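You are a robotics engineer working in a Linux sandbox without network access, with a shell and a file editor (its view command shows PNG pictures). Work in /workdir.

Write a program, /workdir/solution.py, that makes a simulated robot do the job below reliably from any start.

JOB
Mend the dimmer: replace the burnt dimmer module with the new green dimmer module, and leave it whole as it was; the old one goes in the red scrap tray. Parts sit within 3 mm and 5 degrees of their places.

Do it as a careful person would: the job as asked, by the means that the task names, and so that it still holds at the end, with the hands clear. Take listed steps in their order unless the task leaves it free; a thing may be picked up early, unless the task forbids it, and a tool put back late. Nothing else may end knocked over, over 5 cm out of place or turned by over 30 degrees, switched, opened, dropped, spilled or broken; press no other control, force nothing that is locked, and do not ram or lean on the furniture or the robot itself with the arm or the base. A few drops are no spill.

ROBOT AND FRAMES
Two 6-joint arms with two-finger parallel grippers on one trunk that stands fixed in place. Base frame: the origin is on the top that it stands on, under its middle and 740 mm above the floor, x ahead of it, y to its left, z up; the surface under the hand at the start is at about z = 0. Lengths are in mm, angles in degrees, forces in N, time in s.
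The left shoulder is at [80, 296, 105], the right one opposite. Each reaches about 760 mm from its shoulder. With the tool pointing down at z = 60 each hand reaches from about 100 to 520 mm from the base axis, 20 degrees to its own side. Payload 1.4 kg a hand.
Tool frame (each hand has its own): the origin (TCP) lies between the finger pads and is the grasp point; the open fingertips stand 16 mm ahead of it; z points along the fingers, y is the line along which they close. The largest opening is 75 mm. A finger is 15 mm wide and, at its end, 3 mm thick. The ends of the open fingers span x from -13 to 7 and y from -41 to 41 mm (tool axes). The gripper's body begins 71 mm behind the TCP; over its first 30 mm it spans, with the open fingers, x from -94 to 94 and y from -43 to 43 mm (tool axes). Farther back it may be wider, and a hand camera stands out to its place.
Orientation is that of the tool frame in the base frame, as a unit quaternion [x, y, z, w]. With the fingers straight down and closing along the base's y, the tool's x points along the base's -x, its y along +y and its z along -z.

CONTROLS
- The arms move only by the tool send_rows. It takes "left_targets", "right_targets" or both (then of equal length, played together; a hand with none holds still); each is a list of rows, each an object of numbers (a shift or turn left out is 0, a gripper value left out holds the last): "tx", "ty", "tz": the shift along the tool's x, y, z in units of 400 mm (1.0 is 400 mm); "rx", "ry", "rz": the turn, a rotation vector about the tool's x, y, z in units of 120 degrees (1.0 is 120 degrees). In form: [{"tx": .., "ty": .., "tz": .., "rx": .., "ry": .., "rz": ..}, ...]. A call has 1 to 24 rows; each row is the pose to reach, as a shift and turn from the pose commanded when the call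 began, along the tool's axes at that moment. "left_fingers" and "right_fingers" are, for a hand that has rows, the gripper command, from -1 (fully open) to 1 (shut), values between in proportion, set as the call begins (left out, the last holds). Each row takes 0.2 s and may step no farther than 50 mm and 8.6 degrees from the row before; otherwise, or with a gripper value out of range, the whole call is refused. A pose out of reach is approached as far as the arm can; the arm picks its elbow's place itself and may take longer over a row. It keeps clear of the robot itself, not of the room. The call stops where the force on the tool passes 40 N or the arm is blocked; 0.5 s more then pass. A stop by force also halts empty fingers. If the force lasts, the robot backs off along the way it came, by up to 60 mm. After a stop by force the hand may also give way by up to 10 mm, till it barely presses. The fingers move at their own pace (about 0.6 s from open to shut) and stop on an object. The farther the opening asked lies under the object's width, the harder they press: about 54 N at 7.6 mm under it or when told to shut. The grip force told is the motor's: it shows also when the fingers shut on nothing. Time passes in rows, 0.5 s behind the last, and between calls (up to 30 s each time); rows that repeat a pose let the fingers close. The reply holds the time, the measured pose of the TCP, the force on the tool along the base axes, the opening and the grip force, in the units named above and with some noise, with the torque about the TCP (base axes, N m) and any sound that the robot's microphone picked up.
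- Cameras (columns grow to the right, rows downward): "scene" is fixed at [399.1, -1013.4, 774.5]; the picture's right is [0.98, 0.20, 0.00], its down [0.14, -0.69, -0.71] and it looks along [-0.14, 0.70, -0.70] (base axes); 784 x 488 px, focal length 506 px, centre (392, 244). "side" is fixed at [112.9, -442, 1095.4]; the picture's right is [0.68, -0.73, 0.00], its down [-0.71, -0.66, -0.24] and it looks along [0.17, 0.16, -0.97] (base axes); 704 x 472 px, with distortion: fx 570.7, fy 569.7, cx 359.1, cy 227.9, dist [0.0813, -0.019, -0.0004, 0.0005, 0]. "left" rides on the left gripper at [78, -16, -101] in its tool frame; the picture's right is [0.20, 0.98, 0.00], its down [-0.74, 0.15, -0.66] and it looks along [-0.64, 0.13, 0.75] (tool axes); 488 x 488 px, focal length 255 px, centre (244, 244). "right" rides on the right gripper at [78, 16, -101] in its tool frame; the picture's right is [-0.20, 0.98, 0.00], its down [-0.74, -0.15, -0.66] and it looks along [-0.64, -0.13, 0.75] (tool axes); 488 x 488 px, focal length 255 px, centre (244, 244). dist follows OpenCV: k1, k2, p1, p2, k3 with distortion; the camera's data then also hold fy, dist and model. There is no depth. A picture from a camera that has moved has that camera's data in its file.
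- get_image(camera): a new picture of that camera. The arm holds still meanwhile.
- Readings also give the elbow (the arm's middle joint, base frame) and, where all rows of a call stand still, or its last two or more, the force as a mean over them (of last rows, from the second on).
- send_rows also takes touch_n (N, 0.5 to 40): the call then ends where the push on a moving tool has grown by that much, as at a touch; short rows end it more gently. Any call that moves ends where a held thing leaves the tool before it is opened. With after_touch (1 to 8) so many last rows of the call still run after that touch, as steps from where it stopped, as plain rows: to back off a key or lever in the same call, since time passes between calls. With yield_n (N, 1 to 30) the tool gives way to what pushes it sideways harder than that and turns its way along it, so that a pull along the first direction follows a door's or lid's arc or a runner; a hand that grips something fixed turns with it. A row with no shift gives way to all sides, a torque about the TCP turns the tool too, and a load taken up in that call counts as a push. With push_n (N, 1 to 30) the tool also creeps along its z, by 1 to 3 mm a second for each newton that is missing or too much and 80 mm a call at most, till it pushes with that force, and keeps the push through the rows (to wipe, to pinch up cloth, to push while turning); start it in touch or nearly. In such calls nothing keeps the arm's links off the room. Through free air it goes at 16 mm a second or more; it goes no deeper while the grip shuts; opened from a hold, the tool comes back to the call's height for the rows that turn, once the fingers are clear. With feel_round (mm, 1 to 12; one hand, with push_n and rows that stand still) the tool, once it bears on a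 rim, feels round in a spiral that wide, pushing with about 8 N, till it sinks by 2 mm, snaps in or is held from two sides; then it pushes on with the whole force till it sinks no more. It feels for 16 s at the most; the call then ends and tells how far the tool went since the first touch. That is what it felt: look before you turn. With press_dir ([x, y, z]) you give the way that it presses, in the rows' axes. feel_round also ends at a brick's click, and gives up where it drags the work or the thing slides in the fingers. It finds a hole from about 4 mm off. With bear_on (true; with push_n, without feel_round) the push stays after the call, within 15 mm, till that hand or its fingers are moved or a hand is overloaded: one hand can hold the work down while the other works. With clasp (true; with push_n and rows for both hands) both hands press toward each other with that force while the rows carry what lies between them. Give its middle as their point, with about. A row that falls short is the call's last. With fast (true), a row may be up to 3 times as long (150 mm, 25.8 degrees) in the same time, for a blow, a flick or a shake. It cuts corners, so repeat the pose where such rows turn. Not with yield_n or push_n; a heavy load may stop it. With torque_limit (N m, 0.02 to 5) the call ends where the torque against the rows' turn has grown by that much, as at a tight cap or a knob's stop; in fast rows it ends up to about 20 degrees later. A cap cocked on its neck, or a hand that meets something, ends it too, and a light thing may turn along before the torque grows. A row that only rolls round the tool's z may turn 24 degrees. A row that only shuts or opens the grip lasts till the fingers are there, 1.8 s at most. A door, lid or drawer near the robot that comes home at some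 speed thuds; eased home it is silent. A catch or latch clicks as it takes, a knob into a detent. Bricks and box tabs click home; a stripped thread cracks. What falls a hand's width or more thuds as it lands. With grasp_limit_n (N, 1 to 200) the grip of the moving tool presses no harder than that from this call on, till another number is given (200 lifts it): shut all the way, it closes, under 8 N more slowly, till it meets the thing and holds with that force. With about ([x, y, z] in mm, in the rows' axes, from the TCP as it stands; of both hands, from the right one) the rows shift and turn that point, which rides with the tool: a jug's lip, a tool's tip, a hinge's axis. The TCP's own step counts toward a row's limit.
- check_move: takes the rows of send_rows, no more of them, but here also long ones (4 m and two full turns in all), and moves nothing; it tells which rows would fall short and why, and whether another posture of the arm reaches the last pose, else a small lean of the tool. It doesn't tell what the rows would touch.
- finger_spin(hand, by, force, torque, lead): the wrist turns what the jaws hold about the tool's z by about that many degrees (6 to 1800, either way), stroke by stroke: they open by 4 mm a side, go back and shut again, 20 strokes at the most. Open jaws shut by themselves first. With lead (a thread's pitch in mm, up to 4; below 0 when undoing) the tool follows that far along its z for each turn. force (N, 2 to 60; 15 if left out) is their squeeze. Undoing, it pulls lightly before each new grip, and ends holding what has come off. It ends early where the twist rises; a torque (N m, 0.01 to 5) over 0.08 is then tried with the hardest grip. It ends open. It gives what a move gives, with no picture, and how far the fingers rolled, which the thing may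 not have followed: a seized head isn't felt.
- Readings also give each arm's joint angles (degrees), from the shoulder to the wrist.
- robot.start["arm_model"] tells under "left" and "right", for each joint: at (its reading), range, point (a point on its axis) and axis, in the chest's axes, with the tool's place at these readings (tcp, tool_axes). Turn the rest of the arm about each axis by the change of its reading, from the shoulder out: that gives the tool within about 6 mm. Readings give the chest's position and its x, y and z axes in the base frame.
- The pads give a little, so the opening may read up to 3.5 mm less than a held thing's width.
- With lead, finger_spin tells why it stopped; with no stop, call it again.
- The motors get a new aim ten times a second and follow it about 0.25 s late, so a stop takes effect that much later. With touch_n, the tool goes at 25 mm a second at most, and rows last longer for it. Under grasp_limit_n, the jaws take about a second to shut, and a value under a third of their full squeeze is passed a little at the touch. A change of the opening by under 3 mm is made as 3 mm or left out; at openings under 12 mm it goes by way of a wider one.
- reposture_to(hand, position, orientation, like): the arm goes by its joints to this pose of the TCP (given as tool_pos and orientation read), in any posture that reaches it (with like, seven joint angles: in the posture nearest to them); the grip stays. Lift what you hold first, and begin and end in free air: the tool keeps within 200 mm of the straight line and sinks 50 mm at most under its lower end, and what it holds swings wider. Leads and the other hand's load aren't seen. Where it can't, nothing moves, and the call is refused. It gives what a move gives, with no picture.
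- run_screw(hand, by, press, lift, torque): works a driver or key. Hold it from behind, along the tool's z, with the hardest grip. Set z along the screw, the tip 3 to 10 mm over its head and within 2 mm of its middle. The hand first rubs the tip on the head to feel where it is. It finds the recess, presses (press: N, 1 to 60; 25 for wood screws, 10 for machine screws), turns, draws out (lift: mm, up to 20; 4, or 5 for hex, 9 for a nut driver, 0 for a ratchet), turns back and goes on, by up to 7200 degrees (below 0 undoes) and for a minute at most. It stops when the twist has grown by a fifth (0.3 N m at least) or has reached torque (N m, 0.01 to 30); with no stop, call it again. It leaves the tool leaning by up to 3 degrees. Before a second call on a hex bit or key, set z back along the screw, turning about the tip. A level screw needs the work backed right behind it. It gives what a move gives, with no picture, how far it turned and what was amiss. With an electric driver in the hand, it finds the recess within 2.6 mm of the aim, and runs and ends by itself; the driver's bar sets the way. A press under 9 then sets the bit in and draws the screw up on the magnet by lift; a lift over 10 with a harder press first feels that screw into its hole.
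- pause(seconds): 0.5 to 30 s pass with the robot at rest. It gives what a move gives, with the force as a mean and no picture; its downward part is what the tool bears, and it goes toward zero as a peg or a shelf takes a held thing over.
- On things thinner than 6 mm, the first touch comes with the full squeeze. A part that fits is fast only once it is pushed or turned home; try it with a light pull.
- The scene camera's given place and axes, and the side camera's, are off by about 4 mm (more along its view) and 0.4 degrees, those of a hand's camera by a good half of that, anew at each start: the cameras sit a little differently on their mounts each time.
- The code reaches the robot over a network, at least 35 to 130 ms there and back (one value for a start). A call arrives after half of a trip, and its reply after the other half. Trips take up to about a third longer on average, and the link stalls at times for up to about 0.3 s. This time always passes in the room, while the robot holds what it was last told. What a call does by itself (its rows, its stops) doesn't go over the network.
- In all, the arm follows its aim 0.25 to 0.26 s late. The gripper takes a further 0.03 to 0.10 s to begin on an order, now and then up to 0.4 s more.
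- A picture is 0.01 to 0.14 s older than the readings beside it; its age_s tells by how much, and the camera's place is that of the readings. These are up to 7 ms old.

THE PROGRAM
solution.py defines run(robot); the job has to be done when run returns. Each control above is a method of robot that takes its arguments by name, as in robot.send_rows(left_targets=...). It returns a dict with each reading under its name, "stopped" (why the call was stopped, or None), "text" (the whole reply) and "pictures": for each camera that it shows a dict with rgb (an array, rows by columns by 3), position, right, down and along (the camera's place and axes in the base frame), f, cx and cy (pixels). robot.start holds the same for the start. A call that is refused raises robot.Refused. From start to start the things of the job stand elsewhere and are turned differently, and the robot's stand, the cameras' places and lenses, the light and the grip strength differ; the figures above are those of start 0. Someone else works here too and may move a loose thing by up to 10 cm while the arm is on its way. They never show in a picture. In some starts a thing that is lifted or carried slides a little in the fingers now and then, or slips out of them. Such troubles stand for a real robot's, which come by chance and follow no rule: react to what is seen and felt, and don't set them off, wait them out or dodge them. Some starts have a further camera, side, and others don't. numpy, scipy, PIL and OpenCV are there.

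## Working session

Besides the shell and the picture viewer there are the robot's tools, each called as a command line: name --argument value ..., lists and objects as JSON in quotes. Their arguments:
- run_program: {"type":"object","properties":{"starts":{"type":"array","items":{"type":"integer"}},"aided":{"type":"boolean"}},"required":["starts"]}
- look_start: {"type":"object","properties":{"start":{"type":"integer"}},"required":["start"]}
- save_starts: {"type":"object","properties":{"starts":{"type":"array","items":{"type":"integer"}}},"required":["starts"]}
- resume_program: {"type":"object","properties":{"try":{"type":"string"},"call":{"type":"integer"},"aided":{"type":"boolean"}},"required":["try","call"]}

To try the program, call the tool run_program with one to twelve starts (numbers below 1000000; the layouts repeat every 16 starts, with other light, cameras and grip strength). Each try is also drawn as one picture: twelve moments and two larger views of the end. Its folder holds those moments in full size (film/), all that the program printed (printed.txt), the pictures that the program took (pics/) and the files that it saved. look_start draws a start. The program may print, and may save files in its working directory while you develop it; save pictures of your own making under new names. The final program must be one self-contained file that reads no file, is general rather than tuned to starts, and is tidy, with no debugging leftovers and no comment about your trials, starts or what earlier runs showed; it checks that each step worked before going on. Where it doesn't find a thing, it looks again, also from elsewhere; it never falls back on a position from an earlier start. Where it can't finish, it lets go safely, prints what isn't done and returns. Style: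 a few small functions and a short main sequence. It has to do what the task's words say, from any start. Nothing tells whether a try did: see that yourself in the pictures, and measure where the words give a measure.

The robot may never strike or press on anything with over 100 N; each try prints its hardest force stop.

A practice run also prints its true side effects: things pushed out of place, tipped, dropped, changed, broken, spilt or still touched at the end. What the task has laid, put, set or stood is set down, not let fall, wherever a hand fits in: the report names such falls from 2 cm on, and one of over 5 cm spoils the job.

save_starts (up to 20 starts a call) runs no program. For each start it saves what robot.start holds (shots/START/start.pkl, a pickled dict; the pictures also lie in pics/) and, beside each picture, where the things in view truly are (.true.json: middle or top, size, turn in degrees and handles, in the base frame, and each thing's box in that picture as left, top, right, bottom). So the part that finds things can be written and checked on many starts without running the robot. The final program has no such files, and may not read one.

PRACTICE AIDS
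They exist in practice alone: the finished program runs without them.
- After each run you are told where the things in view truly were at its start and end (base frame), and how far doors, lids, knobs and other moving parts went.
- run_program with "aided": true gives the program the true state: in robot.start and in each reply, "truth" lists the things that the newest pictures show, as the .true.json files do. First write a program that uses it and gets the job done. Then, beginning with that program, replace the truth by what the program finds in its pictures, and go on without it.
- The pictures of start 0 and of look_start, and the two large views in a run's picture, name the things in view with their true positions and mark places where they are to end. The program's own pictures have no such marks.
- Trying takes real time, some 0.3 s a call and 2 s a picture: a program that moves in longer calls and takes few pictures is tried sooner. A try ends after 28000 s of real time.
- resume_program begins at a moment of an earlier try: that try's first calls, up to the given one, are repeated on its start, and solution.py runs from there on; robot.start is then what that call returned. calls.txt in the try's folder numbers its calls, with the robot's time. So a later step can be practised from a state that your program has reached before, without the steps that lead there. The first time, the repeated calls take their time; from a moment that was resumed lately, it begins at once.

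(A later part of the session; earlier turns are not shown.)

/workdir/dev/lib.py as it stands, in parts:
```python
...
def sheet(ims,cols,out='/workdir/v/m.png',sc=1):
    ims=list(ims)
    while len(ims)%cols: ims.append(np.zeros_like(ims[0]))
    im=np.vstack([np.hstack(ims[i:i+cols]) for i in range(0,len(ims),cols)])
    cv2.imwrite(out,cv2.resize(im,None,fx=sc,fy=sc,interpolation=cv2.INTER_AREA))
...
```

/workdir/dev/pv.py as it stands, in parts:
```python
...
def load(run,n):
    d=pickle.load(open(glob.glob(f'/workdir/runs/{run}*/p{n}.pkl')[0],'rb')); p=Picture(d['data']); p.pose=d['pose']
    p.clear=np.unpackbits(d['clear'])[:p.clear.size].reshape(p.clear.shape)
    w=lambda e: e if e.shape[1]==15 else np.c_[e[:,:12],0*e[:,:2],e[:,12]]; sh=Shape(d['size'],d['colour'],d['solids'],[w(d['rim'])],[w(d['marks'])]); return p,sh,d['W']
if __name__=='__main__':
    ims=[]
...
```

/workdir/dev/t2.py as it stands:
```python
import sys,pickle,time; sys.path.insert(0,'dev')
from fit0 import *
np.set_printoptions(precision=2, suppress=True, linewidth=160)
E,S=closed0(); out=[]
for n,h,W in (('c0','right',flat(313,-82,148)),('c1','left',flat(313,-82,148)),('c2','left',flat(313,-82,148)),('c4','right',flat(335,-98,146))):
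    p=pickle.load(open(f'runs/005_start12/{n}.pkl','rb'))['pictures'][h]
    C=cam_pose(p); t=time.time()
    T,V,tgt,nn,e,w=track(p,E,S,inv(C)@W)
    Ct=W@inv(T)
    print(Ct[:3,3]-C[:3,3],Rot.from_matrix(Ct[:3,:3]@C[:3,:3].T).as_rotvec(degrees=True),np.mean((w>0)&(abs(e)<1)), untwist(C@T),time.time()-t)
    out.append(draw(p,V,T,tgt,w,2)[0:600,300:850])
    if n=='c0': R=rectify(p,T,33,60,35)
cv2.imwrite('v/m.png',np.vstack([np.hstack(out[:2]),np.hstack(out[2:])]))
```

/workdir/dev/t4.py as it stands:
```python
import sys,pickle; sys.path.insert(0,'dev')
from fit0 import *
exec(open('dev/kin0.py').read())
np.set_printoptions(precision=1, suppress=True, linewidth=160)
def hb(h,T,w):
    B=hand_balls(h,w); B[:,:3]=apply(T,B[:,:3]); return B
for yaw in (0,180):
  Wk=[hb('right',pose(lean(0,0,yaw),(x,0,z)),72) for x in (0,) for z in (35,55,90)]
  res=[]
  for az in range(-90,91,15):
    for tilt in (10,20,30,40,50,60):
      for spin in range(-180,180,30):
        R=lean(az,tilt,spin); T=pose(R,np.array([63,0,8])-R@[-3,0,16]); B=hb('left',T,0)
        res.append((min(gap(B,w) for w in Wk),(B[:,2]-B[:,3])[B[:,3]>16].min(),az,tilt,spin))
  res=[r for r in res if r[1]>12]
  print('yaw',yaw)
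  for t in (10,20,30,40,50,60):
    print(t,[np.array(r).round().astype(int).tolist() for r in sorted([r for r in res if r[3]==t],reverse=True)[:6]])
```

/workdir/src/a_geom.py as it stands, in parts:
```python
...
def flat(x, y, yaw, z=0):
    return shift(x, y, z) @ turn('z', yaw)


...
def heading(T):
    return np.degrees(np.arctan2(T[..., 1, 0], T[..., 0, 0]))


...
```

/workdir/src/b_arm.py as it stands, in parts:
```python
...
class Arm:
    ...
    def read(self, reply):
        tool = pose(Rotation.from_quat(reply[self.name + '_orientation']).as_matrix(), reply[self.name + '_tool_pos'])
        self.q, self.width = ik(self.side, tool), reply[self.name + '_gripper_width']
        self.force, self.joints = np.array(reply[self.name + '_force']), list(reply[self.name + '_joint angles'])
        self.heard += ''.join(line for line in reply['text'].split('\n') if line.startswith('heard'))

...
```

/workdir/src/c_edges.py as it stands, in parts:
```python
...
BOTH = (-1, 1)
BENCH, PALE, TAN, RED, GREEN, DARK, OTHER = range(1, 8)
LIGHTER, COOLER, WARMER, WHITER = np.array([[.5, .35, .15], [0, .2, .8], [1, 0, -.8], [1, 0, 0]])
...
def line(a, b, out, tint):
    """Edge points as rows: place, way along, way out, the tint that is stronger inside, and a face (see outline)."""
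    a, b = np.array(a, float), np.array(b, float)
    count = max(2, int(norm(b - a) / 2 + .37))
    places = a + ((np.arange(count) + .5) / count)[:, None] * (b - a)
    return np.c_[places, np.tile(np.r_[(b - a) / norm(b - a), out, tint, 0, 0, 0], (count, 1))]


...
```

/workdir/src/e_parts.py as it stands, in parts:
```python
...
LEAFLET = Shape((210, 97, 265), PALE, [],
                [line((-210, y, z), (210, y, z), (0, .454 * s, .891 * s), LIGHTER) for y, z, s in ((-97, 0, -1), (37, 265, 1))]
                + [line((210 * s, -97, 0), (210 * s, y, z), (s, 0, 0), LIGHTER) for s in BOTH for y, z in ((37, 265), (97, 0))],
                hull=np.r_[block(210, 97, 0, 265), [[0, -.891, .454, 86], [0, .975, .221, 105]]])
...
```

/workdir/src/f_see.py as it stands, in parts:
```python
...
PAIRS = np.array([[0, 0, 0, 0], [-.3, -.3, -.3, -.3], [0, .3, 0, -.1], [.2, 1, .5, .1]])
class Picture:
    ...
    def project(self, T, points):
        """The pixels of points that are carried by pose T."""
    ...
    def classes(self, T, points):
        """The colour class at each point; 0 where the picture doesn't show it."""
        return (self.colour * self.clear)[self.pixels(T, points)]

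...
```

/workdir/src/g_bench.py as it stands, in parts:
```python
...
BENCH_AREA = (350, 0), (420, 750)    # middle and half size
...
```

run_program --starts '[704,705,706,707,708,709,710,711,712,713,714,715]'

```text
start 704: the program ran to its end; ended at 423 s after 223 calls; force stops 0; side effects: none; picture: runs/081_start704/film.png
truly, at the start (base frame, mm): dimmer base middle [454.0, -552.0, 6.0], turned -72.0 degrees; green dimmer module middle [275.0, -348.0, 20.0], turned -43.0 degrees; dimmer cover middle [454.0, -552.0, 21.0], turned -72.0 degrees; dimmer knob middle [454.0, -552.0, 43.0], turned -72.0 degrees; red scrap tray top [175.0, -8.0, 4.0], turned -15.0 degrees; masking tape middle [359.0, 274.0, 13.0], turned 39.0 degrees; bench bin middle [246.0, 416.0, 30.0], turned -47.0 degrees; scrap tray middle [175.0, -8.0, 15.0], turned -15.0 degrees; leaflet middle [530.0, -25.0, 133.0], turned -60.0 degrees; bench bin middle [69.0, 593.0, 30.0], turned -43.0 degrees
truly, at the end (base frame, mm): dimmer base middle [453.0, -547.0, 6.0], turned -73.0 degrees; green dimmer module middle [453.0, -547.0, 24.0], turned -73.0 degrees; dimmer cover middle [453.0, -547.0, 21.0], turned -73.0 degrees; dimmer knob middle [453.0, -547.0, 43.0], turned -72.0 degrees; burnt dimmer module middle [173.0, -6.0, 24.0], turned -45.0 degrees; red scrap tray top [175.0, -8.0, 4.0], turned -15.0 degrees; bench bin middle [246.0, 416.0, 30.0], turned -47.0 degrees; bench bin middle [69.0, 593.0, 30.0], turned -43.0 degrees; masking tape middle [359.0, 274.0, 13.0], turned 39.0 degrees

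start 705: the program ran to its end; ended at 434 s after 225 calls; force stops 0; side effects: none; picture: runs/081_start705/film.png
truly, at the start (base frame, mm): dimmer base middle [224.0, 183.0, 6.0], turned -127.0 degrees; green dimmer module middle [222.0, -40.0, 20.0], turned -120.0 degrees; dimmer cover middle [224.0, 183.0, 21.0], turned -127.0 degrees; dimmer knob middle [224.0, 183.0, 43.0], turned -127.0 degrees; red scrap tray top [123.0, 561.0, 4.0], turned -80.0 degrees; leaflet middle [496.0, 109.0, 133.0], turned -98.0 degrees; bench bin middle [668.0, -280.0, 30.0], turned -88.0 degrees; masking tape middle [648.0, 540.0, 13.0], turned -6.0 degrees; scrap tray middle [123.0, 561.0, 15.0], turned -80.0 degrees
truly, at the end (base frame, mm): dimmer base middle [221.0, 184.0, 6.0], turned -126.0 degrees; green dimmer module middle [221.0, 184.0, 24.0], turned 54.0 degrees; dimmer cover middle [221.0, 184.0, 21.0], turned -126.0 degrees; dimmer knob middle [221.0, 184.0, 43.0], turned -127.0 degrees; burnt dimmer module middle [123.0, 563.0, 24.0], turned 159.0 degrees; red scrap tray top [123.0, 561.0, 4.0], turned -80.0 degrees; scrap tray middle [123.0, 561.0, 15.0], turned -80.0 degrees

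start 706: the program ran to its end; ended at 470 s after 245 calls; force stops 0; side effects: none; picture: runs/081_start706/film.png
truly, at the start (base frame, mm): dimmer base middle [284.0, 252.0, 6.0], turned -55.0 degrees; green dimmer module middle [100.0, 54.0, 20.0], turned 103.0 degrees; dimmer cover middle [284.0, 252.0, 21.0], turned -55.0 degrees; dimmer knob middle [284.0, 252.0, 43.0], turned -55.0 degrees; red scrap tray top [503.0, 394.0, 4.0], turned -135.0 degrees; scrap tray middle [503.0, 394.0, 15.0], turned -135.0 degrees; leaflet middle [550.0, -26.0, 133.0], turned -150.0 degrees; bench bin middle [274.0, -458.0, 30.0], turned -133.0 degrees
truly, at the end (base frame, mm): dimmer base middle [283.0, 245.0, 6.0], turned -55.0 degrees; green dimmer module middle [282.0, 246.0, 24.0], turned -56.0 degrees; dimmer cover middle [283.0, 245.0, 21.0], turned -55.0 degrees; dimmer knob middle [283.0, 245.0, 43.0], turned -55.0 degrees; burnt dimmer module middle [488.0, 383.0, 24.0], turned -105.0 degrees; red scrap tray top [503.0, 394.0, 4.0], turned -135.0 degrees; bench bin middle [274.0, -458.0, 30.0], turned -133.0 degrees; leaflet middle [550.0, -26.0, 133.0], turned -150.0 degrees; scrap tray middle [503.0, 394.0, 15.0], turned -135.0 degrees

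start 707: the program ran to its end; ended at 558 s after 280 calls; force stops 1, the hardest at 40 N; side effects: none; picture: runs/081_start707/film.png
truly, at the start (base frame, mm): dimmer base middle [238.0, -284.0, 6.0], turned -100.0 degrees; green dimmer module middle [374.0, -162.0, 20.0], turned -115.0 degrees; dimmer cover middle [238.0, -284.0, 21.0], turned -100.0 degrees; dimmer knob middle [238.0, -284.0, 43.0], turned -100.0 degrees; red scrap tray top [153.0, 42.0, 4.0], turned -13.0 degrees; masking tape middle [359.0, 345.0, 13.0], turned 39.0 degrees; leaflet middle [570.0, -40.0, 133.0], turned -41.0 degrees; scrap tray middle [153.0, 42.0, 15.0], turned -13.0 degrees
truly, at the end (base frame, mm): dimmer base middle [239.0, -281.0, 6.0], turned -101.0 degrees; green dimmer module middle [239.0, -281.0, 24.0], turned -101.0 degrees; dimmer cover middle [239.0, -281.0, 21.0], turned -101.0 degrees; dimmer knob middle [239.0, -281.0, 43.0], turned -101.0 degrees; burnt dimmer module middle [151.0, 46.0, 24.0], turned 167.0 degrees; red scrap tray top [153.0, 42.0, 4.0], turned -13.0 degrees; masking tape middle [359.0, 345.0, 13.0], turned 39.0 degrees; scrap tray middle [153.0, 42.0, 15.0], turned -13.0 degrees; leaflet middle [570.0, -40.0, 133.0], turned -41.0 degrees

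start 708: the program ran to its end; ended at 468 s after 237 calls; force stops 0; side effects: none; picture: runs/081_start708/film.png
truly, at the start (base frame, mm): dimmer base middle [275.0, 187.0, 6.0], turned -143.0 degrees; green dimmer module middle [247.0, 48.0, 20.0], turned -112.0 degrees; dimmer cover middle [275.0, 187.0, 21.0], turned -143.0 degrees; dimmer knob middle [275.0, 187.0, 43.0], turned -143.0 degrees; red scrap tray top [697.0, 162.0, 4.0], turned -178.0 degrees; leaflet middle [539.0, -136.0, 133.0], turned -173.0 degrees; scrap tray middle [697.0, 162.0, 15.0], turned -178.0 degrees; masking tape middle [740.0, -348.0, 13.0], turned -96.0 degrees
truly, at the end (base frame, mm): dimmer base middle [269.0, 187.0, 6.0], turned -142.0 degrees; green dimmer module middle [270.0, 186.0, 24.0], turned -142.0 degrees; dimmer cover middle [269.0, 187.0, 21.0], turned -143.0 degrees; dimmer knob middle [269.0, 187.0, 43.0], turned -143.0 degrees; burnt dimmer module middle [685.0, 160.0, 24.0], turned 1.0 degrees; red scrap tray top [697.0, 162.0, 4.0], turned -178.0 degrees; leaflet middle [539.0, -136.0, 133.0], turned -173.0 degrees; bench bin middle [-80.0, -368.0, 30.0], turned -178.0 degrees

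start 709: the program ran to its end; ended at 537 s after 276 calls; force stops 0; side effects: none; picture: runs/081_start709/film.png
truly, at the start (base frame, mm): dimmer base middle [264.0, -342.0, 6.0], turned -26.0 degrees; green dimmer module middle [351.0, -526.0, 20.0], turned -93.0 degrees; dimmer cover middle [264.0, -342.0, 21.0], turned -26.0 degrees; dimmer knob middle [264.0, -342.0, 43.0], turned -26.0 degrees; red scrap tray top [182.0, -141.0, 4.0], turned -46.0 degrees; leaflet middle [578.0, -161.0, 133.0], turned -82.0 degrees; scrap tray middle [182.0, -141.0, 15.0], turned -46.0 degrees; masking tape middle [698.0, 190.0, 13.0], turned -6.0 degrees; bench bin middle [718.0, 370.0, 30.0], turned -92.0 degrees
truly, at the end (base frame, mm): dimmer base middle [258.0, -345.0, 6.0], turned -26.0 degrees; green dimmer module middle [258.0, -344.0, 24.0], turned 154.0 degrees; dimmer cover middle [258.0, -345.0, 21.0], turned -26.0 degrees; dimmer knob middle [258.0, -345.0, 43.0], turned -26.0 degrees; red scrap tray top [182.0, -141.0, 4.0], turned -46.0 degrees

start 710: the program ran to its end; ended at 384 s after 194 calls; force stops 0; side effects: none; picture: runs/081_start710/film.png
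truly, at the start (base frame, mm): dimmer base middle [229.0, -214.0, 6.0], turned -121.0 degrees; green dimmer module middle [314.0, -373.0, 20.0], turned -150.0 degrees; dimmer cover middle [229.0, -214.0, 21.0], turned -121.0 degrees; dimmer knob middle [229.0, -214.0, 43.0], turned -121.0 degrees; red scrap tray top [344.0, 290.0, 4.0], turned -102.0 degrees; scrap tray middle [344.0, 290.0, 15.0], turned -102.0 degrees; masking tape middle [698.0, 290.0, 13.0], turned -6.0 degrees; leaflet middle [600.0, -13.0, 133.0], turned -102.0 degrees; bench bin middle [718.0, 470.0, 30.0], turned -92.0 degrees; bench bin middle [718.0, -530.0, 30.0], turned -88.0 degrees
truly, at the end (base frame, mm): dimmer base middle [229.0, -208.0, 6.0], turned -120.0 degrees; green dimmer module middle [229.0, -208.0, 24.0], turned -120.0 degrees; dimmer cover middle [229.0, -208.0, 21.0], turned -120.0 degrees; dimmer knob middle [229.0, -208.0, 43.0], turned -119.0 degrees; burnt dimmer module middle [344.0, 290.0, 24.0], turned 78.0 degrees; red scrap tray top [344.0, 290.0, 4.0], turned -102.0 degrees; scrap tray middle [344.0, 290.0, 15.0], turned -102.0 degrees

start 711: the program ran to its end; ended at 416 s after 207 calls; force stops 0; side effects: none; picture: runs/081_start711/film.png
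truly, at the start (base frame, mm): dimmer base middle [248.0, -112.0, 6.0], turned -104.0 degrees; green dimmer module middle [326.0, -431.0, 20.0], turned -6.0 degrees; dimmer cover middle [248.0, -112.0, 21.0], turned -104.0 degrees; dimmer knob middle [248.0, -112.0, 43.0], turned -104.0 degrees; red scrap tray top [267.0, 354.0, 4.0], turned -58.0 degrees; scrap tray middle [267.0, 354.0, 15.0], turned -58.0 degrees; leaflet middle [551.0, -57.0, 133.0], turned -108.0 degrees; masking tape middle [648.0, 340.0, 13.0], turned -6.0 degrees; bench bin middle [668.0, 520.0, 30.0], turned -92.0 degrees; bench bin middle [668.0, -480.0, 30.0], turned -88.0 degrees
truly, at the end (base frame, mm): dimmer base middle [248.0, -106.0, 6.0], turned -103.0 degrees; green dimmer module middle [248.0, -105.0, 24.0], turned 77.0 degrees; dimmer cover middle [248.0, -106.0, 21.0], turned -103.0 degrees; dimmer knob middle [248.0, -106.0, 43.0], turned -103.0 degrees; burnt dimmer module middle [267.0, 354.0, 24.0], turned -57.0 degrees; red scrap tray top [267.0, 354.0, 4.0], turned -58.0 degrees; scrap tray middle [267.0, 354.0, 15.0], turned -58.0 degrees

start 712: the program ran to its end; ended at 476 s after 249 calls; force stops 1, the hardest at 40 N; side effects: none; picture: runs/081_start712/film.png
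truly, at the start (base frame, mm): dimmer base middle [337.0, -217.0, 6.0], turned -112.0 degrees; green dimmer module middle [398.0, -437.0, 20.0], turned 120.0 degrees; dimmer cover middle [337.0, -217.0, 21.0], turned -112.0 degrees; dimmer knob middle [337.0, -217.0, 43.0], turned -112.0 degrees; red scrap tray top [183.0, 23.0, 4.0], turned -32.0 degrees; masking tape middle [359.0, 274.0, 13.0], turned 39.0 degrees; bench bin middle [246.0, 416.0, 30.0], turned -47.0 degrees; leaflet middle [567.0, -46.0, 133.0], turned -48.0 degrees; scrap tray middle [183.0, 23.0, 15.0], turned -32.0 degrees
truly, at the end (base frame, mm): dimmer base middle [333.0, -219.0, 6.0], turned -113.0 degrees; green dimmer module middle [333.0, -219.0, 24.0], turned -113.0 degrees; dimmer cover middle [333.0, -219.0, 21.0], turned -112.0 degrees; dimmer knob middle [333.0, -219.0, 43.0], turned -112.0 degrees; burnt dimmer module middle [180.0, 22.0, 24.0], turned 148.0 degrees; red scrap tray top [183.0, 23.0, 4.0], turned -32.0 degrees; masking tape middle [359.0, 274.0, 13.0], turned 39.0 degrees; bench bin middle [246.0, 416.0, 30.0], turned -47.0 degrees; scrap tray middle [183.0, 23.0, 15.0], turned -32.0 degrees; leaflet middle [567.0, -46.0, 133.0], turned -48.0 degrees

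start 713: the program ran to its end; ended at 497 s after 243 calls; force stops 0; side effects: none; picture: runs/081_start713/film.png
truly, at the start (base frame, mm): dimmer base middle [207.0, -42.0, 6.0], turned -50.0 degrees; green dimmer module middle [289.0, -404.0, 20.0], turned -138.0 degrees; dimmer cover middle [207.0, -42.0, 21.0], turned -50.0 degrees; dimmer knob middle [207.0, -42.0, 43.0], turned -50.0 degrees; red scrap tray top [211.0, 200.0, 4.0], turned -125.0 degrees; scrap tray middle [211.0, 200.0, 15.0], turned -125.0 degrees; leaflet middle [495.0, -50.0, 133.0], turned -90.0 degrees; masking tape middle [648.0, 290.0, 13.0], turned -6.0 degrees; bench bin middle [668.0, 470.0, 30.0], turned -92.0 degrees; bench bin middle [668.0, -530.0, 30.0], turned -88.0 degrees
truly, at the end (base frame, mm): dimmer base middle [198.0, -34.0, 6.0], turned -50.0 degrees; green dimmer module middle [198.0, -34.0, 24.0], turned 130.0 degrees; dimmer cover middle [198.0, -34.0, 21.0], turned -50.0 degrees; dimmer knob middle [198.0, -34.0, 43.0], turned -49.0 degrees; burnt dimmer module middle [210.0, 203.0, 24.0], turned -124.0 degrees; red scrap tray top [211.0, 200.0, 4.0], turned -125.0 degrees; scrap tray middle [211.0, 200.0, 15.0], turned -125.0 degrees
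trouble: the left arm was stopped: stopped in row 8 (left hand): the held thing left the tool; the commanded pose is now the measured one

start 714: the program ran to its end; ended at 551 s after 276 calls; force stops 1, the hardest at 40 N; side effects: none; picture: runs/081_start714/film.png
truly, at the start (base frame, mm): dimmer base middle [400.0, -76.0, 6.0], turned -96.0 degrees; green dimmer module middle [235.0, -141.0, 20.0], turned -156.0 degrees; dimmer cover middle [400.0, -76.0, 21.0], turned -96.0 degrees; dimmer knob middle [400.0, -76.0, 43.0], turned -96.0 degrees; red scrap tray top [265.0, 319.0, 4.0], turned -66.0 degrees; scrap tray middle [265.0, 319.0, 15.0], turned -66.0 degrees; leaflet middle [579.0, -84.0, 133.0], turned -91.0 degrees; masking tape middle [698.0, 290.0, 13.0], turned -6.0 degrees; bench bin middle [718.0, 470.0, 30.0], turned -92.0 degrees; bench bin middle [718.0, -530.0, 30.0], turned -88.0 degrees
truly, at the end (base frame, mm): dimmer base middle [395.0, -77.0, 6.0], turned -98.0 degrees; green dimmer module middle [394.0, -77.0, 24.0], turned -98.0 degrees; dimmer cover middle [395.0, -77.0, 21.0], turned -98.0 degrees; dimmer knob middle [395.0, -77.0, 43.0], turned -99.0 degrees; burnt dimmer module middle [269.0, 320.0, 24.0], turned 115.0 degrees; red scrap tray top [265.0, 319.0, 4.0], turned -66.0 degrees; scrap tray middle [265.0, 319.0, 15.0], turned -66.0 degrees
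trouble: the cover has moved

start 715: the program ran to its end; ended at 701 s after 335 calls; force stops 1, the hardest at 40 N; side effects: none; picture: runs/081_start715/film.png
truly, at the start (base frame, mm): dimmer base middle [372.0, -249.0, 6.0], turned -109.0 degrees; green dimmer module middle [484.0, -344.0, 20.0], turned 158.0 degrees; dimmer cover middle [372.0, -249.0, 21.0], turned -109.0 degrees; dimmer knob middle [372.0, -249.0, 43.0], turned -109.0 degrees; red scrap tray top [278.0, -85.0, 4.0], turned 33.0 degrees; masking tape middle [288.0, 416.0, 13.0], turned 39.0 degrees; scrap tray middle [278.0, -85.0, 15.0], turned 33.0 degrees; bench bin middle [175.0, 557.0, 30.0], turned -47.0 degrees; leaflet middle [506.0, 69.0, 133.0], turned -43.0 degrees
truly, at the end (base frame, mm): dimmer base middle [382.0, -241.0, 6.0], turned -111.0 degrees; green dimmer module middle [382.0, -241.0, 24.0], turned 69.0 degrees; dimmer cover middle [382.0, -241.0, 21.0], turned -111.0 degrees; dimmer knob middle [382.0, -241.0, 43.0], turned -110.0 degrees; burnt dimmer module middle [281.0, -88.0, 24.0], turned -146.0 degrees; red scrap tray top [278.0, -85.0, 4.0], turned 33.0 degrees; masking tape middle [288.0, 416.0, 13.0], turned 39.0 degrees; bench bin middle [175.0, 557.0, 30.0], turned -47.0 degrees; leaflet middle [506.0, 69.0, 133.0], turned -43.0 degrees
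trouble: no place for the cover
```

View /workdir/runs/081_start709/film.png

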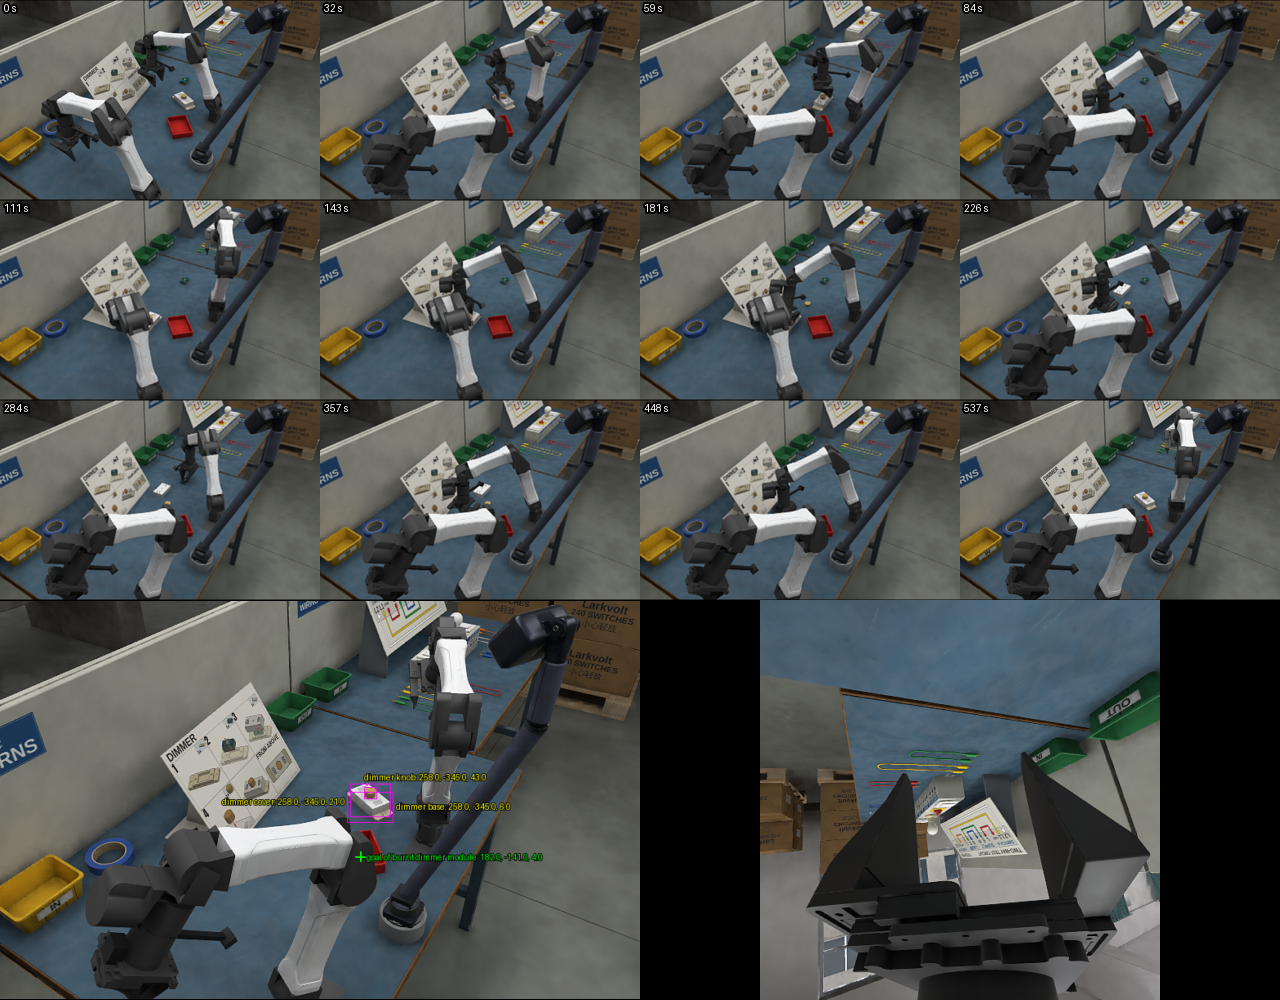

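```bash
cd /workdir; cp solution.py old/solution_081.py; ls runs/081_start709 runs/081_start709/film; ls runs/081_start709/pics | tail -5; cat /tmp/t4.py; cat /tmp/t2.py; cat /tmp/noside.py; cat dev/lib.py
```

```text
runs/081_start709:
calls.txt
film
film.png
pics
printed.txt
solution.py

runs/081_start709/film:
00_0s.png
01_32s.png
02_59s.png
03_84s.png
04_111s.png
05_143s.png
06_181s.png
07_226s.png
08_284s.png
09_357s.png
10_448s.png
11_537s.png
301_right.png
306_right.json
306_right.png
317_right.json
317_right.png
exec(open('/workdir/dev/lib.py').read())
from multiprocessing import Pool
class R:
    class Refused(Exception): pass
    def __init__(s,d): s.start=d
    def reposture_to(s,**k): raise s.Refused
def log(*a,**k): pass
def prep(s):
    d=pickle.load(open(f'/workdir/shots/{s}/start.pkl','rb')); t=truth(s)
    b=Bench(R(d)); ps=[b.note(Picture(d['pictures']['scene']))]+[b.note(a.picture,a) for a in b.arms]+[b.note(Picture(d['pictures']['side']))]
    for p in ps: p.smooth=None; p.data={k:v for k,v in p.data.items() if k!='rgb' or p is ps[0]}
    W=t['leaflet']; W=W if (W[:3,1]*W[:3,3]).sum()>0 else W@HALF
    return s,ps,W,b.free_air
with Pool(2) as p: D=p.map(prep,S)
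pickle.dump(D,open('/tmp/leaf.pkl','wb'))
for s,ps,W,_ in D:
    if s in (512,20,548,336,24,22,99812,5230):
        T,sc=search(ps[:3],LEAFLET,*BENCH_AREA); U,su=search(ps[:3],LEAFLET,W[:3,3],(25,25))
        print(s,f'global {sc:.2f} {norm((T-W)[:2,3]):4.0f}  local {su:.2f} {norm((U-W)[:2,3]):4.0f} {heading(inv(W)@U):4.0f}')
ims=[]
for s,ps,W,_ in D:
    if s in (548,336,24,22,99812,5230):
        p=ps[0]; a=np.ascontiguousarray(p.data['rgb'][...,::-1]); pal=np.array([(0,0,0),(120,60,0),(255,255,255),(0,160,220),(0,0,255),(0,255,0),(40,40,40),(128,128,128)],'u1')
        c=pal[p.colour*p.clear]
        for q in p.project(W,LEAFLET.rim[::4,:3]): cv2.circle(c,tuple(np.int32(q)),1,(0,255,0),-1)
        ims+=[cv2.resize(a,(490,305)),cv2.resize(c,(490,305))]
sheet(ims,4)
exec(open('/workdir/dev/lib.py').read())
from multiprocessing import Pool
class R:
    class Refused(Exception): pass
    def __init__(s,d): s.start=d
    def reposture_to(s,**k): raise s.Refused
def log(*a,**k): pass
def one(s):
    d=pickle.load(open(f'/workdir/shots/{s}/start.pkl','rb')); t=truth(s); out=f'{s%16:2d} {s:7d} '
    for cams in (('scene','side'),('scene',)):
        b=Bench(R(d)); ps=[b.note(Picture(d['pictures'][n])) for n in cams]+[b.note(a.picture,a) for a in b.arms]
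        T,sc=search(ps,LEAFLET,*BENCH_AREA)
        if 'leaflet' in t: out+=f'| {sc:.2f} {norm((T-t["leaflet"])[:2,3]):4.0f} {(heading(inv(t["leaflet"])@T)+90)%180-90:4.0f} '
    return out
with Pool(4) as p: print('\n'.join(sorted(p.map(one,S))))
MAX_TROUBLES = 8
_main = main
def main(robot):
    robot.start = dict(robot.start, pictures={k: v for k, v in robot.start['pictures'].items() if k != 'side'})
    _main(robot)
import pickle,sys,json,glob,time
for f in ('a_geom','c_edges','e_parts','f_see','b_arm','g_bench','h_job'): exec(open(f'/workdir/src/{f}.py').read())
np.set_printoptions(precision=2, suppress=True, linewidth=170)
S=sorted(int(p.split('/')[-1]) for p in glob.glob('/workdir/shots/*'))
def truth(s):
    out={}
    for f in glob.glob(f'/workdir/shots/{s}/pics/*.true.json'):
        for t in json.load(open(f))['things']:
            if 'centre' in t: out[t['name']]=flat(*t['centre'][:2],t['yaw'])
    return out
def sheet(ims,cols,out='/workdir/v/m.png',sc=1):
    ims=list(ims)
    while len(ims)%cols: ims.append(np.zeros_like(ims[0]))
    im=np.vstack([np.hstack(ims[i:i+cols]) for i in range(0,len(ims),cols)])
    cv2.imwrite(out,cv2.resize(im,None,fx=sc,fy=sc,interpolation=cv2.INTER_AREA))
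def draw(p,shape,W,size=600):
    V=edges_in_view(p,shape,W); uv=p.project(W,V[:,:3]); f,n,w=find_edges(p,V,W,2); e=((f-uv)*n).sum(1)
    lo=np.maximum(uv.min(0)-20,0).astype(int); hi=(uv.max(0)+20).astype(int)
    im=np.ascontiguousarray((p.data['rgb']*(.6+.4*p.clear[...,None])).astype('u1')[lo[1]:hi[1],lo[0]:hi[0],::-1]); sc=size/max(im.shape[:2])
    im=cv2.resize(im,None,fx=sc,fy=sc,interpolation=cv2.INTER_CUBIC)
    for q,a,b in zip(uv,e,w): cv2.circle(im,tuple(np.int32((q-lo+.5)*sc)),2,(0,255,0) if b>0 and abs(a)<.4 else (0,255,255) if b>0 and abs(a)<1 else (0,0,255),-1)
    return cv2.copyMakeBorder(im,0,max(0,size-im.shape[0]),0,max(0,size-im.shape[1]),0)[:size,:size]
```

```bash
cd /workdir && python - <<'E'
import cv2,glob,json,numpy as np
fs=sorted(glob.glob('runs/081_start709/pics/*_right.png'))
out=[]
for f in fs:
    j=json.load(open(f[:-4]+'.json')); p=np.array(j['position'])
    im=cv2.imread(f); red=((im[...,2]>100)&(im[...,1]<50)).mean()
    if red>.04: out.append((f,red))
print(out)
ims=[cv2.putText(cv2.imread(f),f[-13:],(5,20),0,.6,(0,255,255),2) for f,_ in out[:6]]
while len(ims)%3: ims.append(0*ims[0])
cv2.imwrite('v/m.png',cv2.resize(np.vstack([np.hstack(ims[i:i+3]) for i in range(0,len(ims),3)]),None,fx=.7,fy=.7))
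E
```

```text
[]Traceback (most recent call last):
  File "<stdin>", line 11, in <module>
    return _nx.concatenate(arrs, 0, dtype=dtype, casting=casting)
           ~~~~~~~~~~~~~~~^^^^^^^^^^^^^^^^^^^^^^^^^^^^^^^^^^^^^^^
ValueError: need at least one array to concatenate
```

View /workdir/v/m.png

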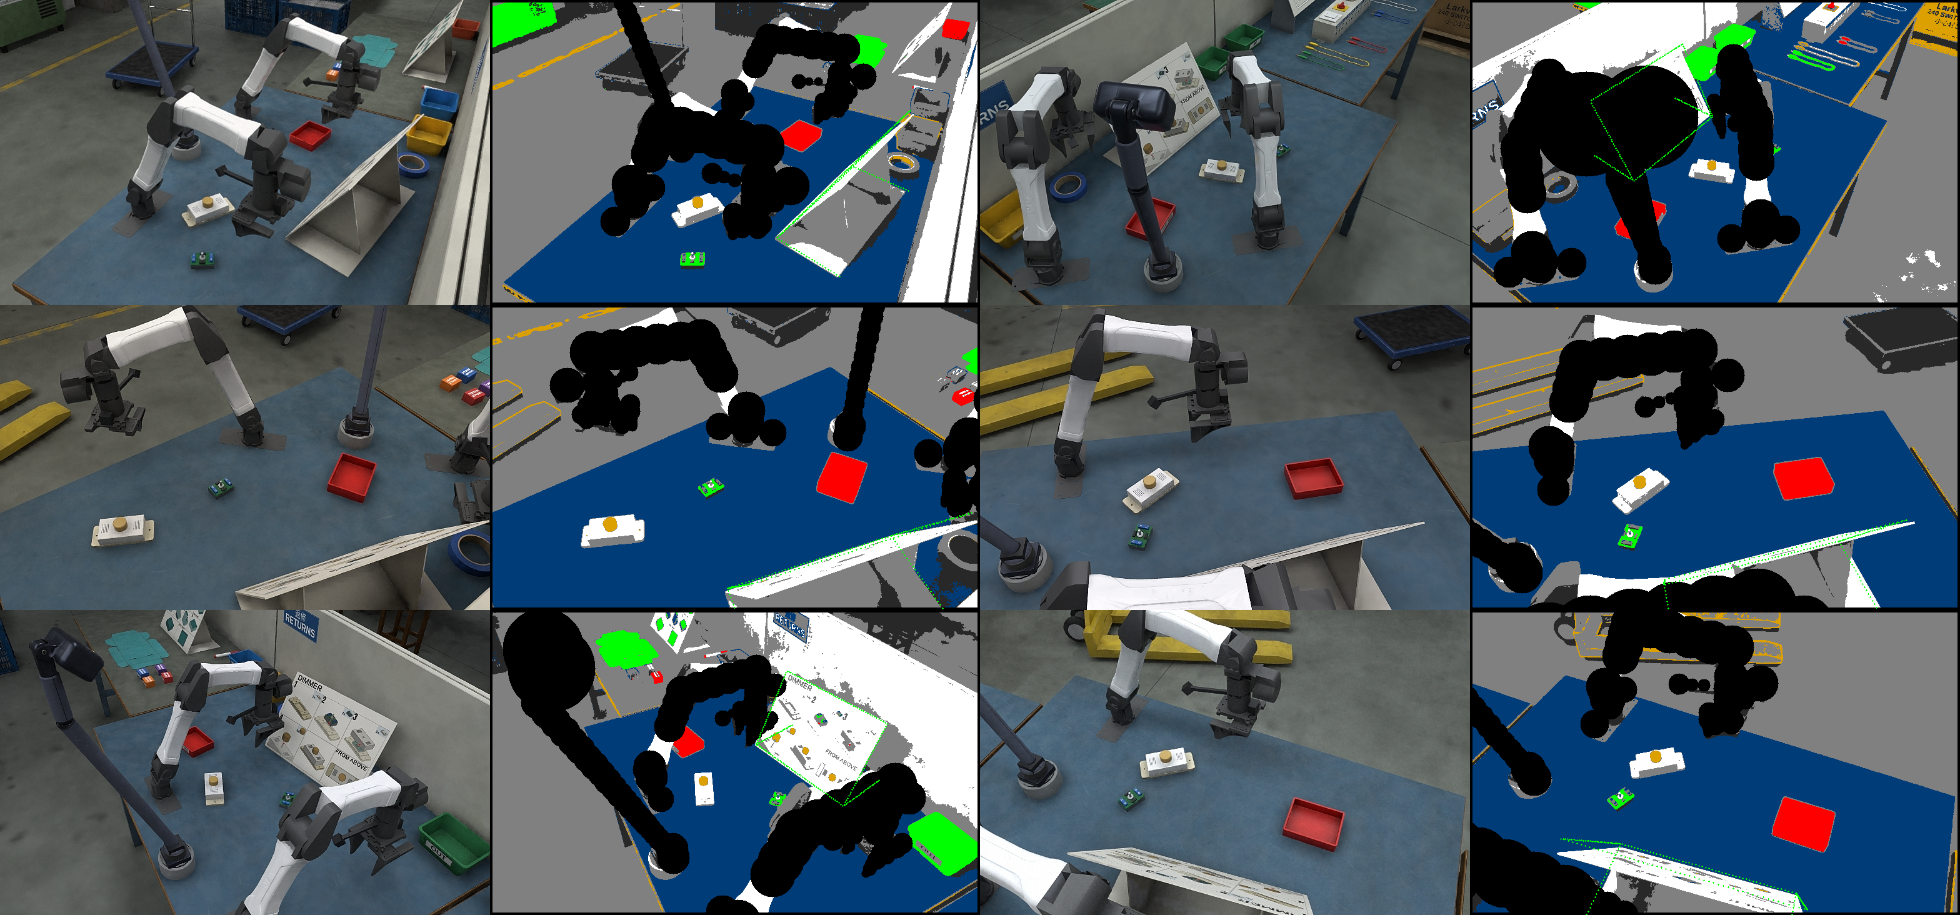

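```bash
cd /workdir && python - <<'E'
import cv2,glob,json,numpy as np
fs=sorted(glob.glob('runs/081_start709/pics/*.png'))
out=[]
for f in fs:
    im=cv2.imread(f).astype(float); red=((im[...,2]>2*im[...,1]+10)).mean()
    if red>.015 and im.shape[1]==488: out.append((f,round(red,3)))
print(len(fs),[(f[-13:],r) for f,r in out])
out=sorted(sorted(out,key=lambda t:-t[1])[:6])
ims=[cv2.putText(cv2.imread(f),f[-13:],(5,20),0,.6,(0,255,255),2) for f,_ in out]
while len(ims)%3: ims.append(0*ims[0])
cv2.imwrite('v/m.png',cv2.resize(np.vstack([np.hstack(ims[i:i+3]) for i in range(0,len(ims),3)]),None,fx=.7,fy=.7))
E
```

```text
68 [('037_right.png', np.float64(0.016)), ('077_right.png', np.float64(0.03)), ('079_right.png', np.float64(0.036)), ('092_right.png', np.float64(0.029)), ('106_right.png', np.float64(0.019)), ('108_right.png', np.float64(0.022)), ('116_right.png', np.float64(0.017)), ('138_right.png', np.float64(0.064)), ('140_right.png', np.float64(0.058)), ('145_right.png', np.float64(0.053)), ('148_right.png', np.float64(0.067)), ('159_right.png', np.float64(0.088)), ('178_right.png', np.float64(0.052)), ('182_right.png', np.float64(0.04)), ('184_right.png', np.float64(0.037)), ('186_right.png', np.float64(0.036)), ('191_right.png', np.float64(0.039)), ('193_right.png', np.float64(0.035)), ('195_right.png', np.float64(0.036)), ('200_right.png', np.float64(0.036)), ('202_right.png', np.float64(0.036)), ('204_right.png', np.float64(0.04)), ('209_right.png', np.float64(0.055)), ('228_right.png', np.float64(0.052)), ('230_right.png', np.float64(0.046)), ('233_right.png', np.float64(0.045)), ('235_right.png', np.float64(0.041)), ('243_right.png', np.float64(0.051)), ('246_right.png', np.float64(0.028)), ('249_right.png', np.float64(0.025)), ('251_right.png', np.float64(0.025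)), ('256_right.png', np.float64(0.039)), ('258_right.png', np.float64(0.052)), ('261_right.png', np.float64(0.058)), ('264_right.png', np.float64(0.055)), ('266_right.png', np.float64(0.053)), ('276_right.png', np.float64(0.048)), ('279_right.png', np.float64(0.056)), ('282_right.png', np.float64(0.054)), ('287_right.png', np.float64(0.045)), ('299_right.png', np.float64(0.055)), ('301_right.png', np.float64(0.052)), ('306_right.png', np.float64(0.053))]
```

View /workdir/v/m.png

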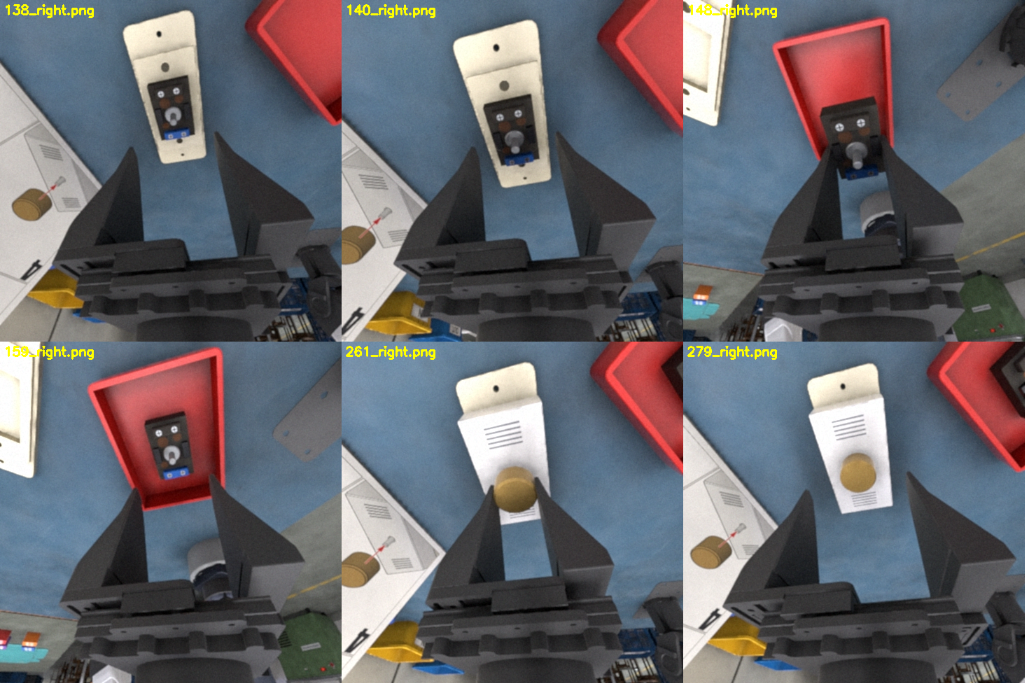

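```bash
cd /workdir && cat > /tmp/t5.py <<'E'
exec(open('/workdir/dev/lib.py').read())
from multiprocessing import Pool
D=pickle.load(open('/tmp/leaf.pkl','rb'))
FACE=np.array([(x,-97+134*t,265*t) for x in (-170,-60,60,170) for t in (.12,.45,.85)]+[(x,y,0) for x in (-170,0,170) for y in (0,60)],float)
RIM0=LEAFLET.rim.copy()
def variant(back,other,carve,clip,n=1):
    LEAFLET.rim=np.r_[RIM0,line((-210,97,0),(210,97,0),(0,1,0),LIGHTER)] if back else RIM0
    P=PAIRS.copy(); P[2,1]=other
    def like(picture,poses,edges,margin):
        kind=np.full(8,2); kind[PALE],kind[BENCH],kind[0]=3,1,0
        i,o=(kind[picture.classes(poses,edges[:,:3]+s*margin*edges[:,6:9])] for s in BOTH)
        sc=P[i,o].mean(-1)*((poses[...,:3,1]*poses[...,:3,3]).sum(-1)>0)
        if carve: sc-=carve*(picture.classes(poses,FACE)==BENCH).mean(-1)
        return sc
    def srch(pictures,middle,span,seed=0):
        shape=LEAFLET
        rng,step=np.random.default_rng(seed),.4*shape.size[1]
        count=n*int(12*span[0]*span[1]*shape.size[0]/step**3)
        tries=rng.uniform(-1,1,(count,4))*(*span,180,0)+(*middle[:2],0,0)
        for scale,kept in ((1,200),(.7,100),(.5,50),(.35,25),(.25,12),(.18,8),(.12,5),(.12,1)):
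            edges,margin=rng.permutation(shape.rim)[:int(30/scale)],max(scale*step,3)
            L=np.array([like(p,flat(*tries.T),edges,margin) for p in pictures])
            scores=norm(L.clip(0),axis=0) if clip==0 else L.sum(0) if clip==1 else norm(L.clip(0),axis=0)+L.clip(max=0).sum(0)
            best=tries[np.argsort(-scores)[:kept]]
            near=best.repeat(15,0)+rng.normal(size=(15*len(best),4))*(.6*step,.6*step,12,0)*scale
            tries=np.vstack([best+(0,0,yaw,0) for yaw in (0,90,180)]+[near])
        return flat(*best[0]),scores.max()
    return srch
def one(v):
    srch=variant(*v); bad=[]; errs=[]
    for s,ps,W,_ in D:
        for k in (3,4):
          for seed in ((0,1) if k==3 else (0,)):
            T,sc=srch(ps[:k],*BENCH_AREA,seed); e=norm((T-W)[:2,3]); a=abs(heading(inv(W)@T))
            if e>40 or a>10: bad.append((s,k,round(sc,2),int(e),int(a)))
            else: errs.append((e,a))
    return f'{v} mean {np.mean(errs,0)} bad {len(bad)} '+' '.join(f'{s}/{k}:{sc:.2f},{e},{a}' for s,k,sc,e,a in bad[:12])
if __name__=='__main__':
    V=eval(sys.argv[1])
    with Pool(2) as p:
        for r in p.imap(one,V): print(r,flush=True)
E
time python /tmp/t5.py "[(0,.3,0,0),(0,.3,1,0),(0,.3,1,2),(0,.6,1,2),(1,.6,1,2),(1,.3,1,2),(0,.6,1,1),(1,.8,1,2)]"
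```

```text
(0, 0.3, 0, 0) mean [8.79 0.63] bad 8 20/3:0.24,543,82 20/3:0.28,545,82 21/3:0.27,118,89 336/3:0.21,231,20 512/3:0.19,245,41 512/3:0.19,106,42 548/3:0.18,152,88 548/3:0.16,152,88
(0, 0.3, 1, 0) mean [8.76 0.63] bad 9 14/3:0.22,123,89 20/3:0.24,541,82 20/3:0.28,543,81 336/3:0.18,224,18 336/3:0.22,204,19 512/3:0.19,241,43 512/3:0.23,248,44 548/3:0.17,148,87 548/3:0.16,148,88
(0, 0.3, 1, 2) mean [8.68 0.62] bad 10 20/3:0.24,542,82 20/3:0.28,541,82 20/4:0.25,541,82 21/3:0.26,116,89 336/3:0.18,167,16 336/3:0.22,246,20 512/3:0.19,235,44 512/3:0.22,260,42 548/3:0.08,511,9 548/3:0.08,473,12
(0, 0.6, 1, 2) mean [8.71 0.67] bad 9 12/3:0.16,171,89 20/3:0.24,543,81 20/3:0.29,539,82 20/4:0.24,525,81 24/3:0.11,397,0 336/3:0.22,217,18 512/3:0.19,223,42 512/3:0.22,248,44 548/3:0.11,738,175
(1, 0.6, 1, 2) mean [9.21 0.67] bad 8 7/3:0.29,158,88 16/3:0.25,266,121 20/3:0.26,543,82 20/3:0.22,543,82 548/3:0.12,742,172 548/3:0.11,721,173 931415/3:0.32,157,87 931415/3:0.29,156,88
(1, 0.3, 1, 2) mean [9.15 0.59] bad 11 7/3:0.28,156,88 16/3:0.25,265,121 20/3:0.25,538,81 20/3:0.22,554,82 336/3:0.16,269,19 512/3:0.17,221,42 548/3:0.08,513,6 5230/3:0.21,108,88 99812/3:0.05,552,78 931415/3:0.30,156,88 931415/3:0.27,157,89
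(0, 0.6, 1, 1) mean [8.41 0.78] bad 5 20/3:0.28,530,80 20/3:0.31,541,82 21/3:0.37,116,89 548/3:0.11,741,172 548/3:0.13,737,175
(1, 0.8, 1, 2) mean [9.54 0.64] bad 10 7/3:0.29,158,88 20/3:0.26,541,81 20/3:0.22,543,82 24/3:0.15,898,104 24/3:0.16,391,0 336/3:0.17,775,165 548/3:0.15,742,172 548/3:0.17,716,172 931415/3:0.32,158,88 931415/3:0.30,156,88
real	5m24.849s
user	9m38.263s
sys	0m53.181s
```

```bash
cd /workdir && ls -d runs/08* runs/079*; for d in runs/080_*; do echo $d; tail -n 6 $d/printed.txt | cut -c1-200; done; diff <(grep -v '^\s*log(' runs/080_start512/solution.py | head -1400) solution.py | head -40
```

```text
runs/080_start11
runs/080_start13
runs/080_start2
runs/080_start20
runs/080_start512
runs/080_start548
runs/081_start704
runs/081_start705
runs/081_start706
runs/081_start707
runs/081_start708
runs/081_start709
runs/081_start710
runs/081_start711
runs/081_start712
runs/081_start713
runs/081_start714
runs/081_start715
runs/080_start11
stopped early
calls 16 clock 32.9
runs/080_start13
stopped early
calls 13 clock 24.5
runs/080_start2
stopped early
calls 18 clock 34.1
runs/080_start20
L51 find the things | trouble: the right arm was stopped: stopped in row 3 (right hand): the arm was blocked (forearm on something outside); the command
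L64 find the things | trouble: the right arm was stopped: stopped in row 3 (right hand): the arm was blocked (forearm on something outside); the command
L77 find the things | trouble: the right arm was stopped: stopped in row 3 (right hand): the arm was blocked (forearm on something outside); the command
L90 find the things | trouble: the right arm was stopped: stopped in row 3 (right hand): the arm was blocked (forearm on something outside); the command
L103 find the things | trouble: the right arm was stopped: stopped in row 3 (right hand): the arm was blocked (forearm on something outside); the command
calls 56 clock 88.5
runs/080_start512
L19 find the things | trouble: no clear way for the left arm
L24 find the things | trouble: no clear way for the left arm
L29 find the things | trouble: no clear way for the left arm
L34 find the things | trouble: no clear way for the left arm
L39 find the things | trouble: no clear way for the left arm
calls 4 clock 5.2
runs/080_start548
L47 find the things | trouble: the right arm was stopped: stopped in row 8 (right hand): the arm was blocked (forearm on something outside); the command
L60 find the things | trouble: the right arm was stopped: stopped in row 3 (right hand): the arm was blocked (forearm on something outside); the command
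L73 find the things | trouble: the right arm was stopped: stopped in row 3 (right hand): the arm was blocked (forearm on something outside); the command
L84 find the things | trouble: no clear way for the right arm
L95 find the things | trouble: no clear way for the right arm
calls 62 clock 116.7
685,697d684
<     def glance(self, arm, swing):
<         """A hand picture across the bench, from close by the shoulder."""
<         self.back_off(arm)
<         self.travel(arm, np.array([swing * arm.side, -45, 108, 85, 0, 0]))
<         return self.look(arm)
< 
<     def find_leaflet(self, pictures):
<         """Whether the pictures show the leaflet well."""
<         self.leaflet.pose, score = search(pictures, LEAFLET, *BENCH_AREA)
<         self.things = [self.leaflet]
<         self.chart()
<         return score > .35
< 
703,706c690,693
<         glances, doubtful = [], []
<         if not self.find_leaflet(pictures):
<             glances = [self.glance(arm, swing) for arm in self.arms for swing in (-45, 10)]
<             self.find_leaflet(pictures + glances)
---
>         leaflet = self.leaflet
>         leaflet.pose, _ = search(pictures, LEAFLET, *BENCH_AREA)
>         self.things = [leaflet]
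>         self.chart()
710,714c697,698
<         self.find_leaflet(pictures + glances)
<         for thing in wanted:
<             last = self.things[-1]
<             for picture in pictures:
<                 picture.hide(last.pose, LEAFLET.rim[::9, :3] if last is self.leaflet else last.shape.corners)
---
>         self.things, doubtful = [], []
>         for thing in [leaflet] + wanted:
717c701,703
<             doubtful += [thing] * bool(score < .3)
---
>             doubtful += [thing] * bool(score < .3 and thing is not leaflet)
>             for picture in pictures:
>                 picture.hide(thing.pose, LEAFLET.rim[::9, :3] if thing is leaflet else thing.shape.corners)
1399,1400d1384ls: cannot access 'runs/079*': No such file or directory
```

```bash
cd /workdir && cat > /tmp/t6.py <<'E'
exec(open('/tmp/t5.py').read().replace("__name__=='__main__'","0"))
srch=variant(*eval(sys.argv[1])); ims=[]
pal=np.array([(0,0,0),(120,60,0),(255,255,255),(0,160,220),(0,0,255),(0,255,0),(40,40,40),(128,128,128)],'u1')
for s,ps,W,_ in D:
    if s in eval(sys.argv[2]):
        T,sc=srch(ps[:3],*BENCH_AREA); row=[]
        for p in ps[:3]:
            c=pal[p.colour*p.clear]
            for U,col in ((W,(0,200,0)),(T,(255,0,255))):
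                for q in p.project(U,LEAFLET.rim[::3,:3]).clip(-9999,9999): cv2.circle(c,tuple(np.int32(q)),2,col,-1)
            row.append(c)
        ims.append(cv2.putText(np.hstack(row),str(s),(10,40),0,1.2,(0,255,255),3))
sheet(ims,1,sc=.62)
E
python /tmp/t6.py "(0,.6,1,1)" "(20,548,512,336)"
```

```text
(no output)
```

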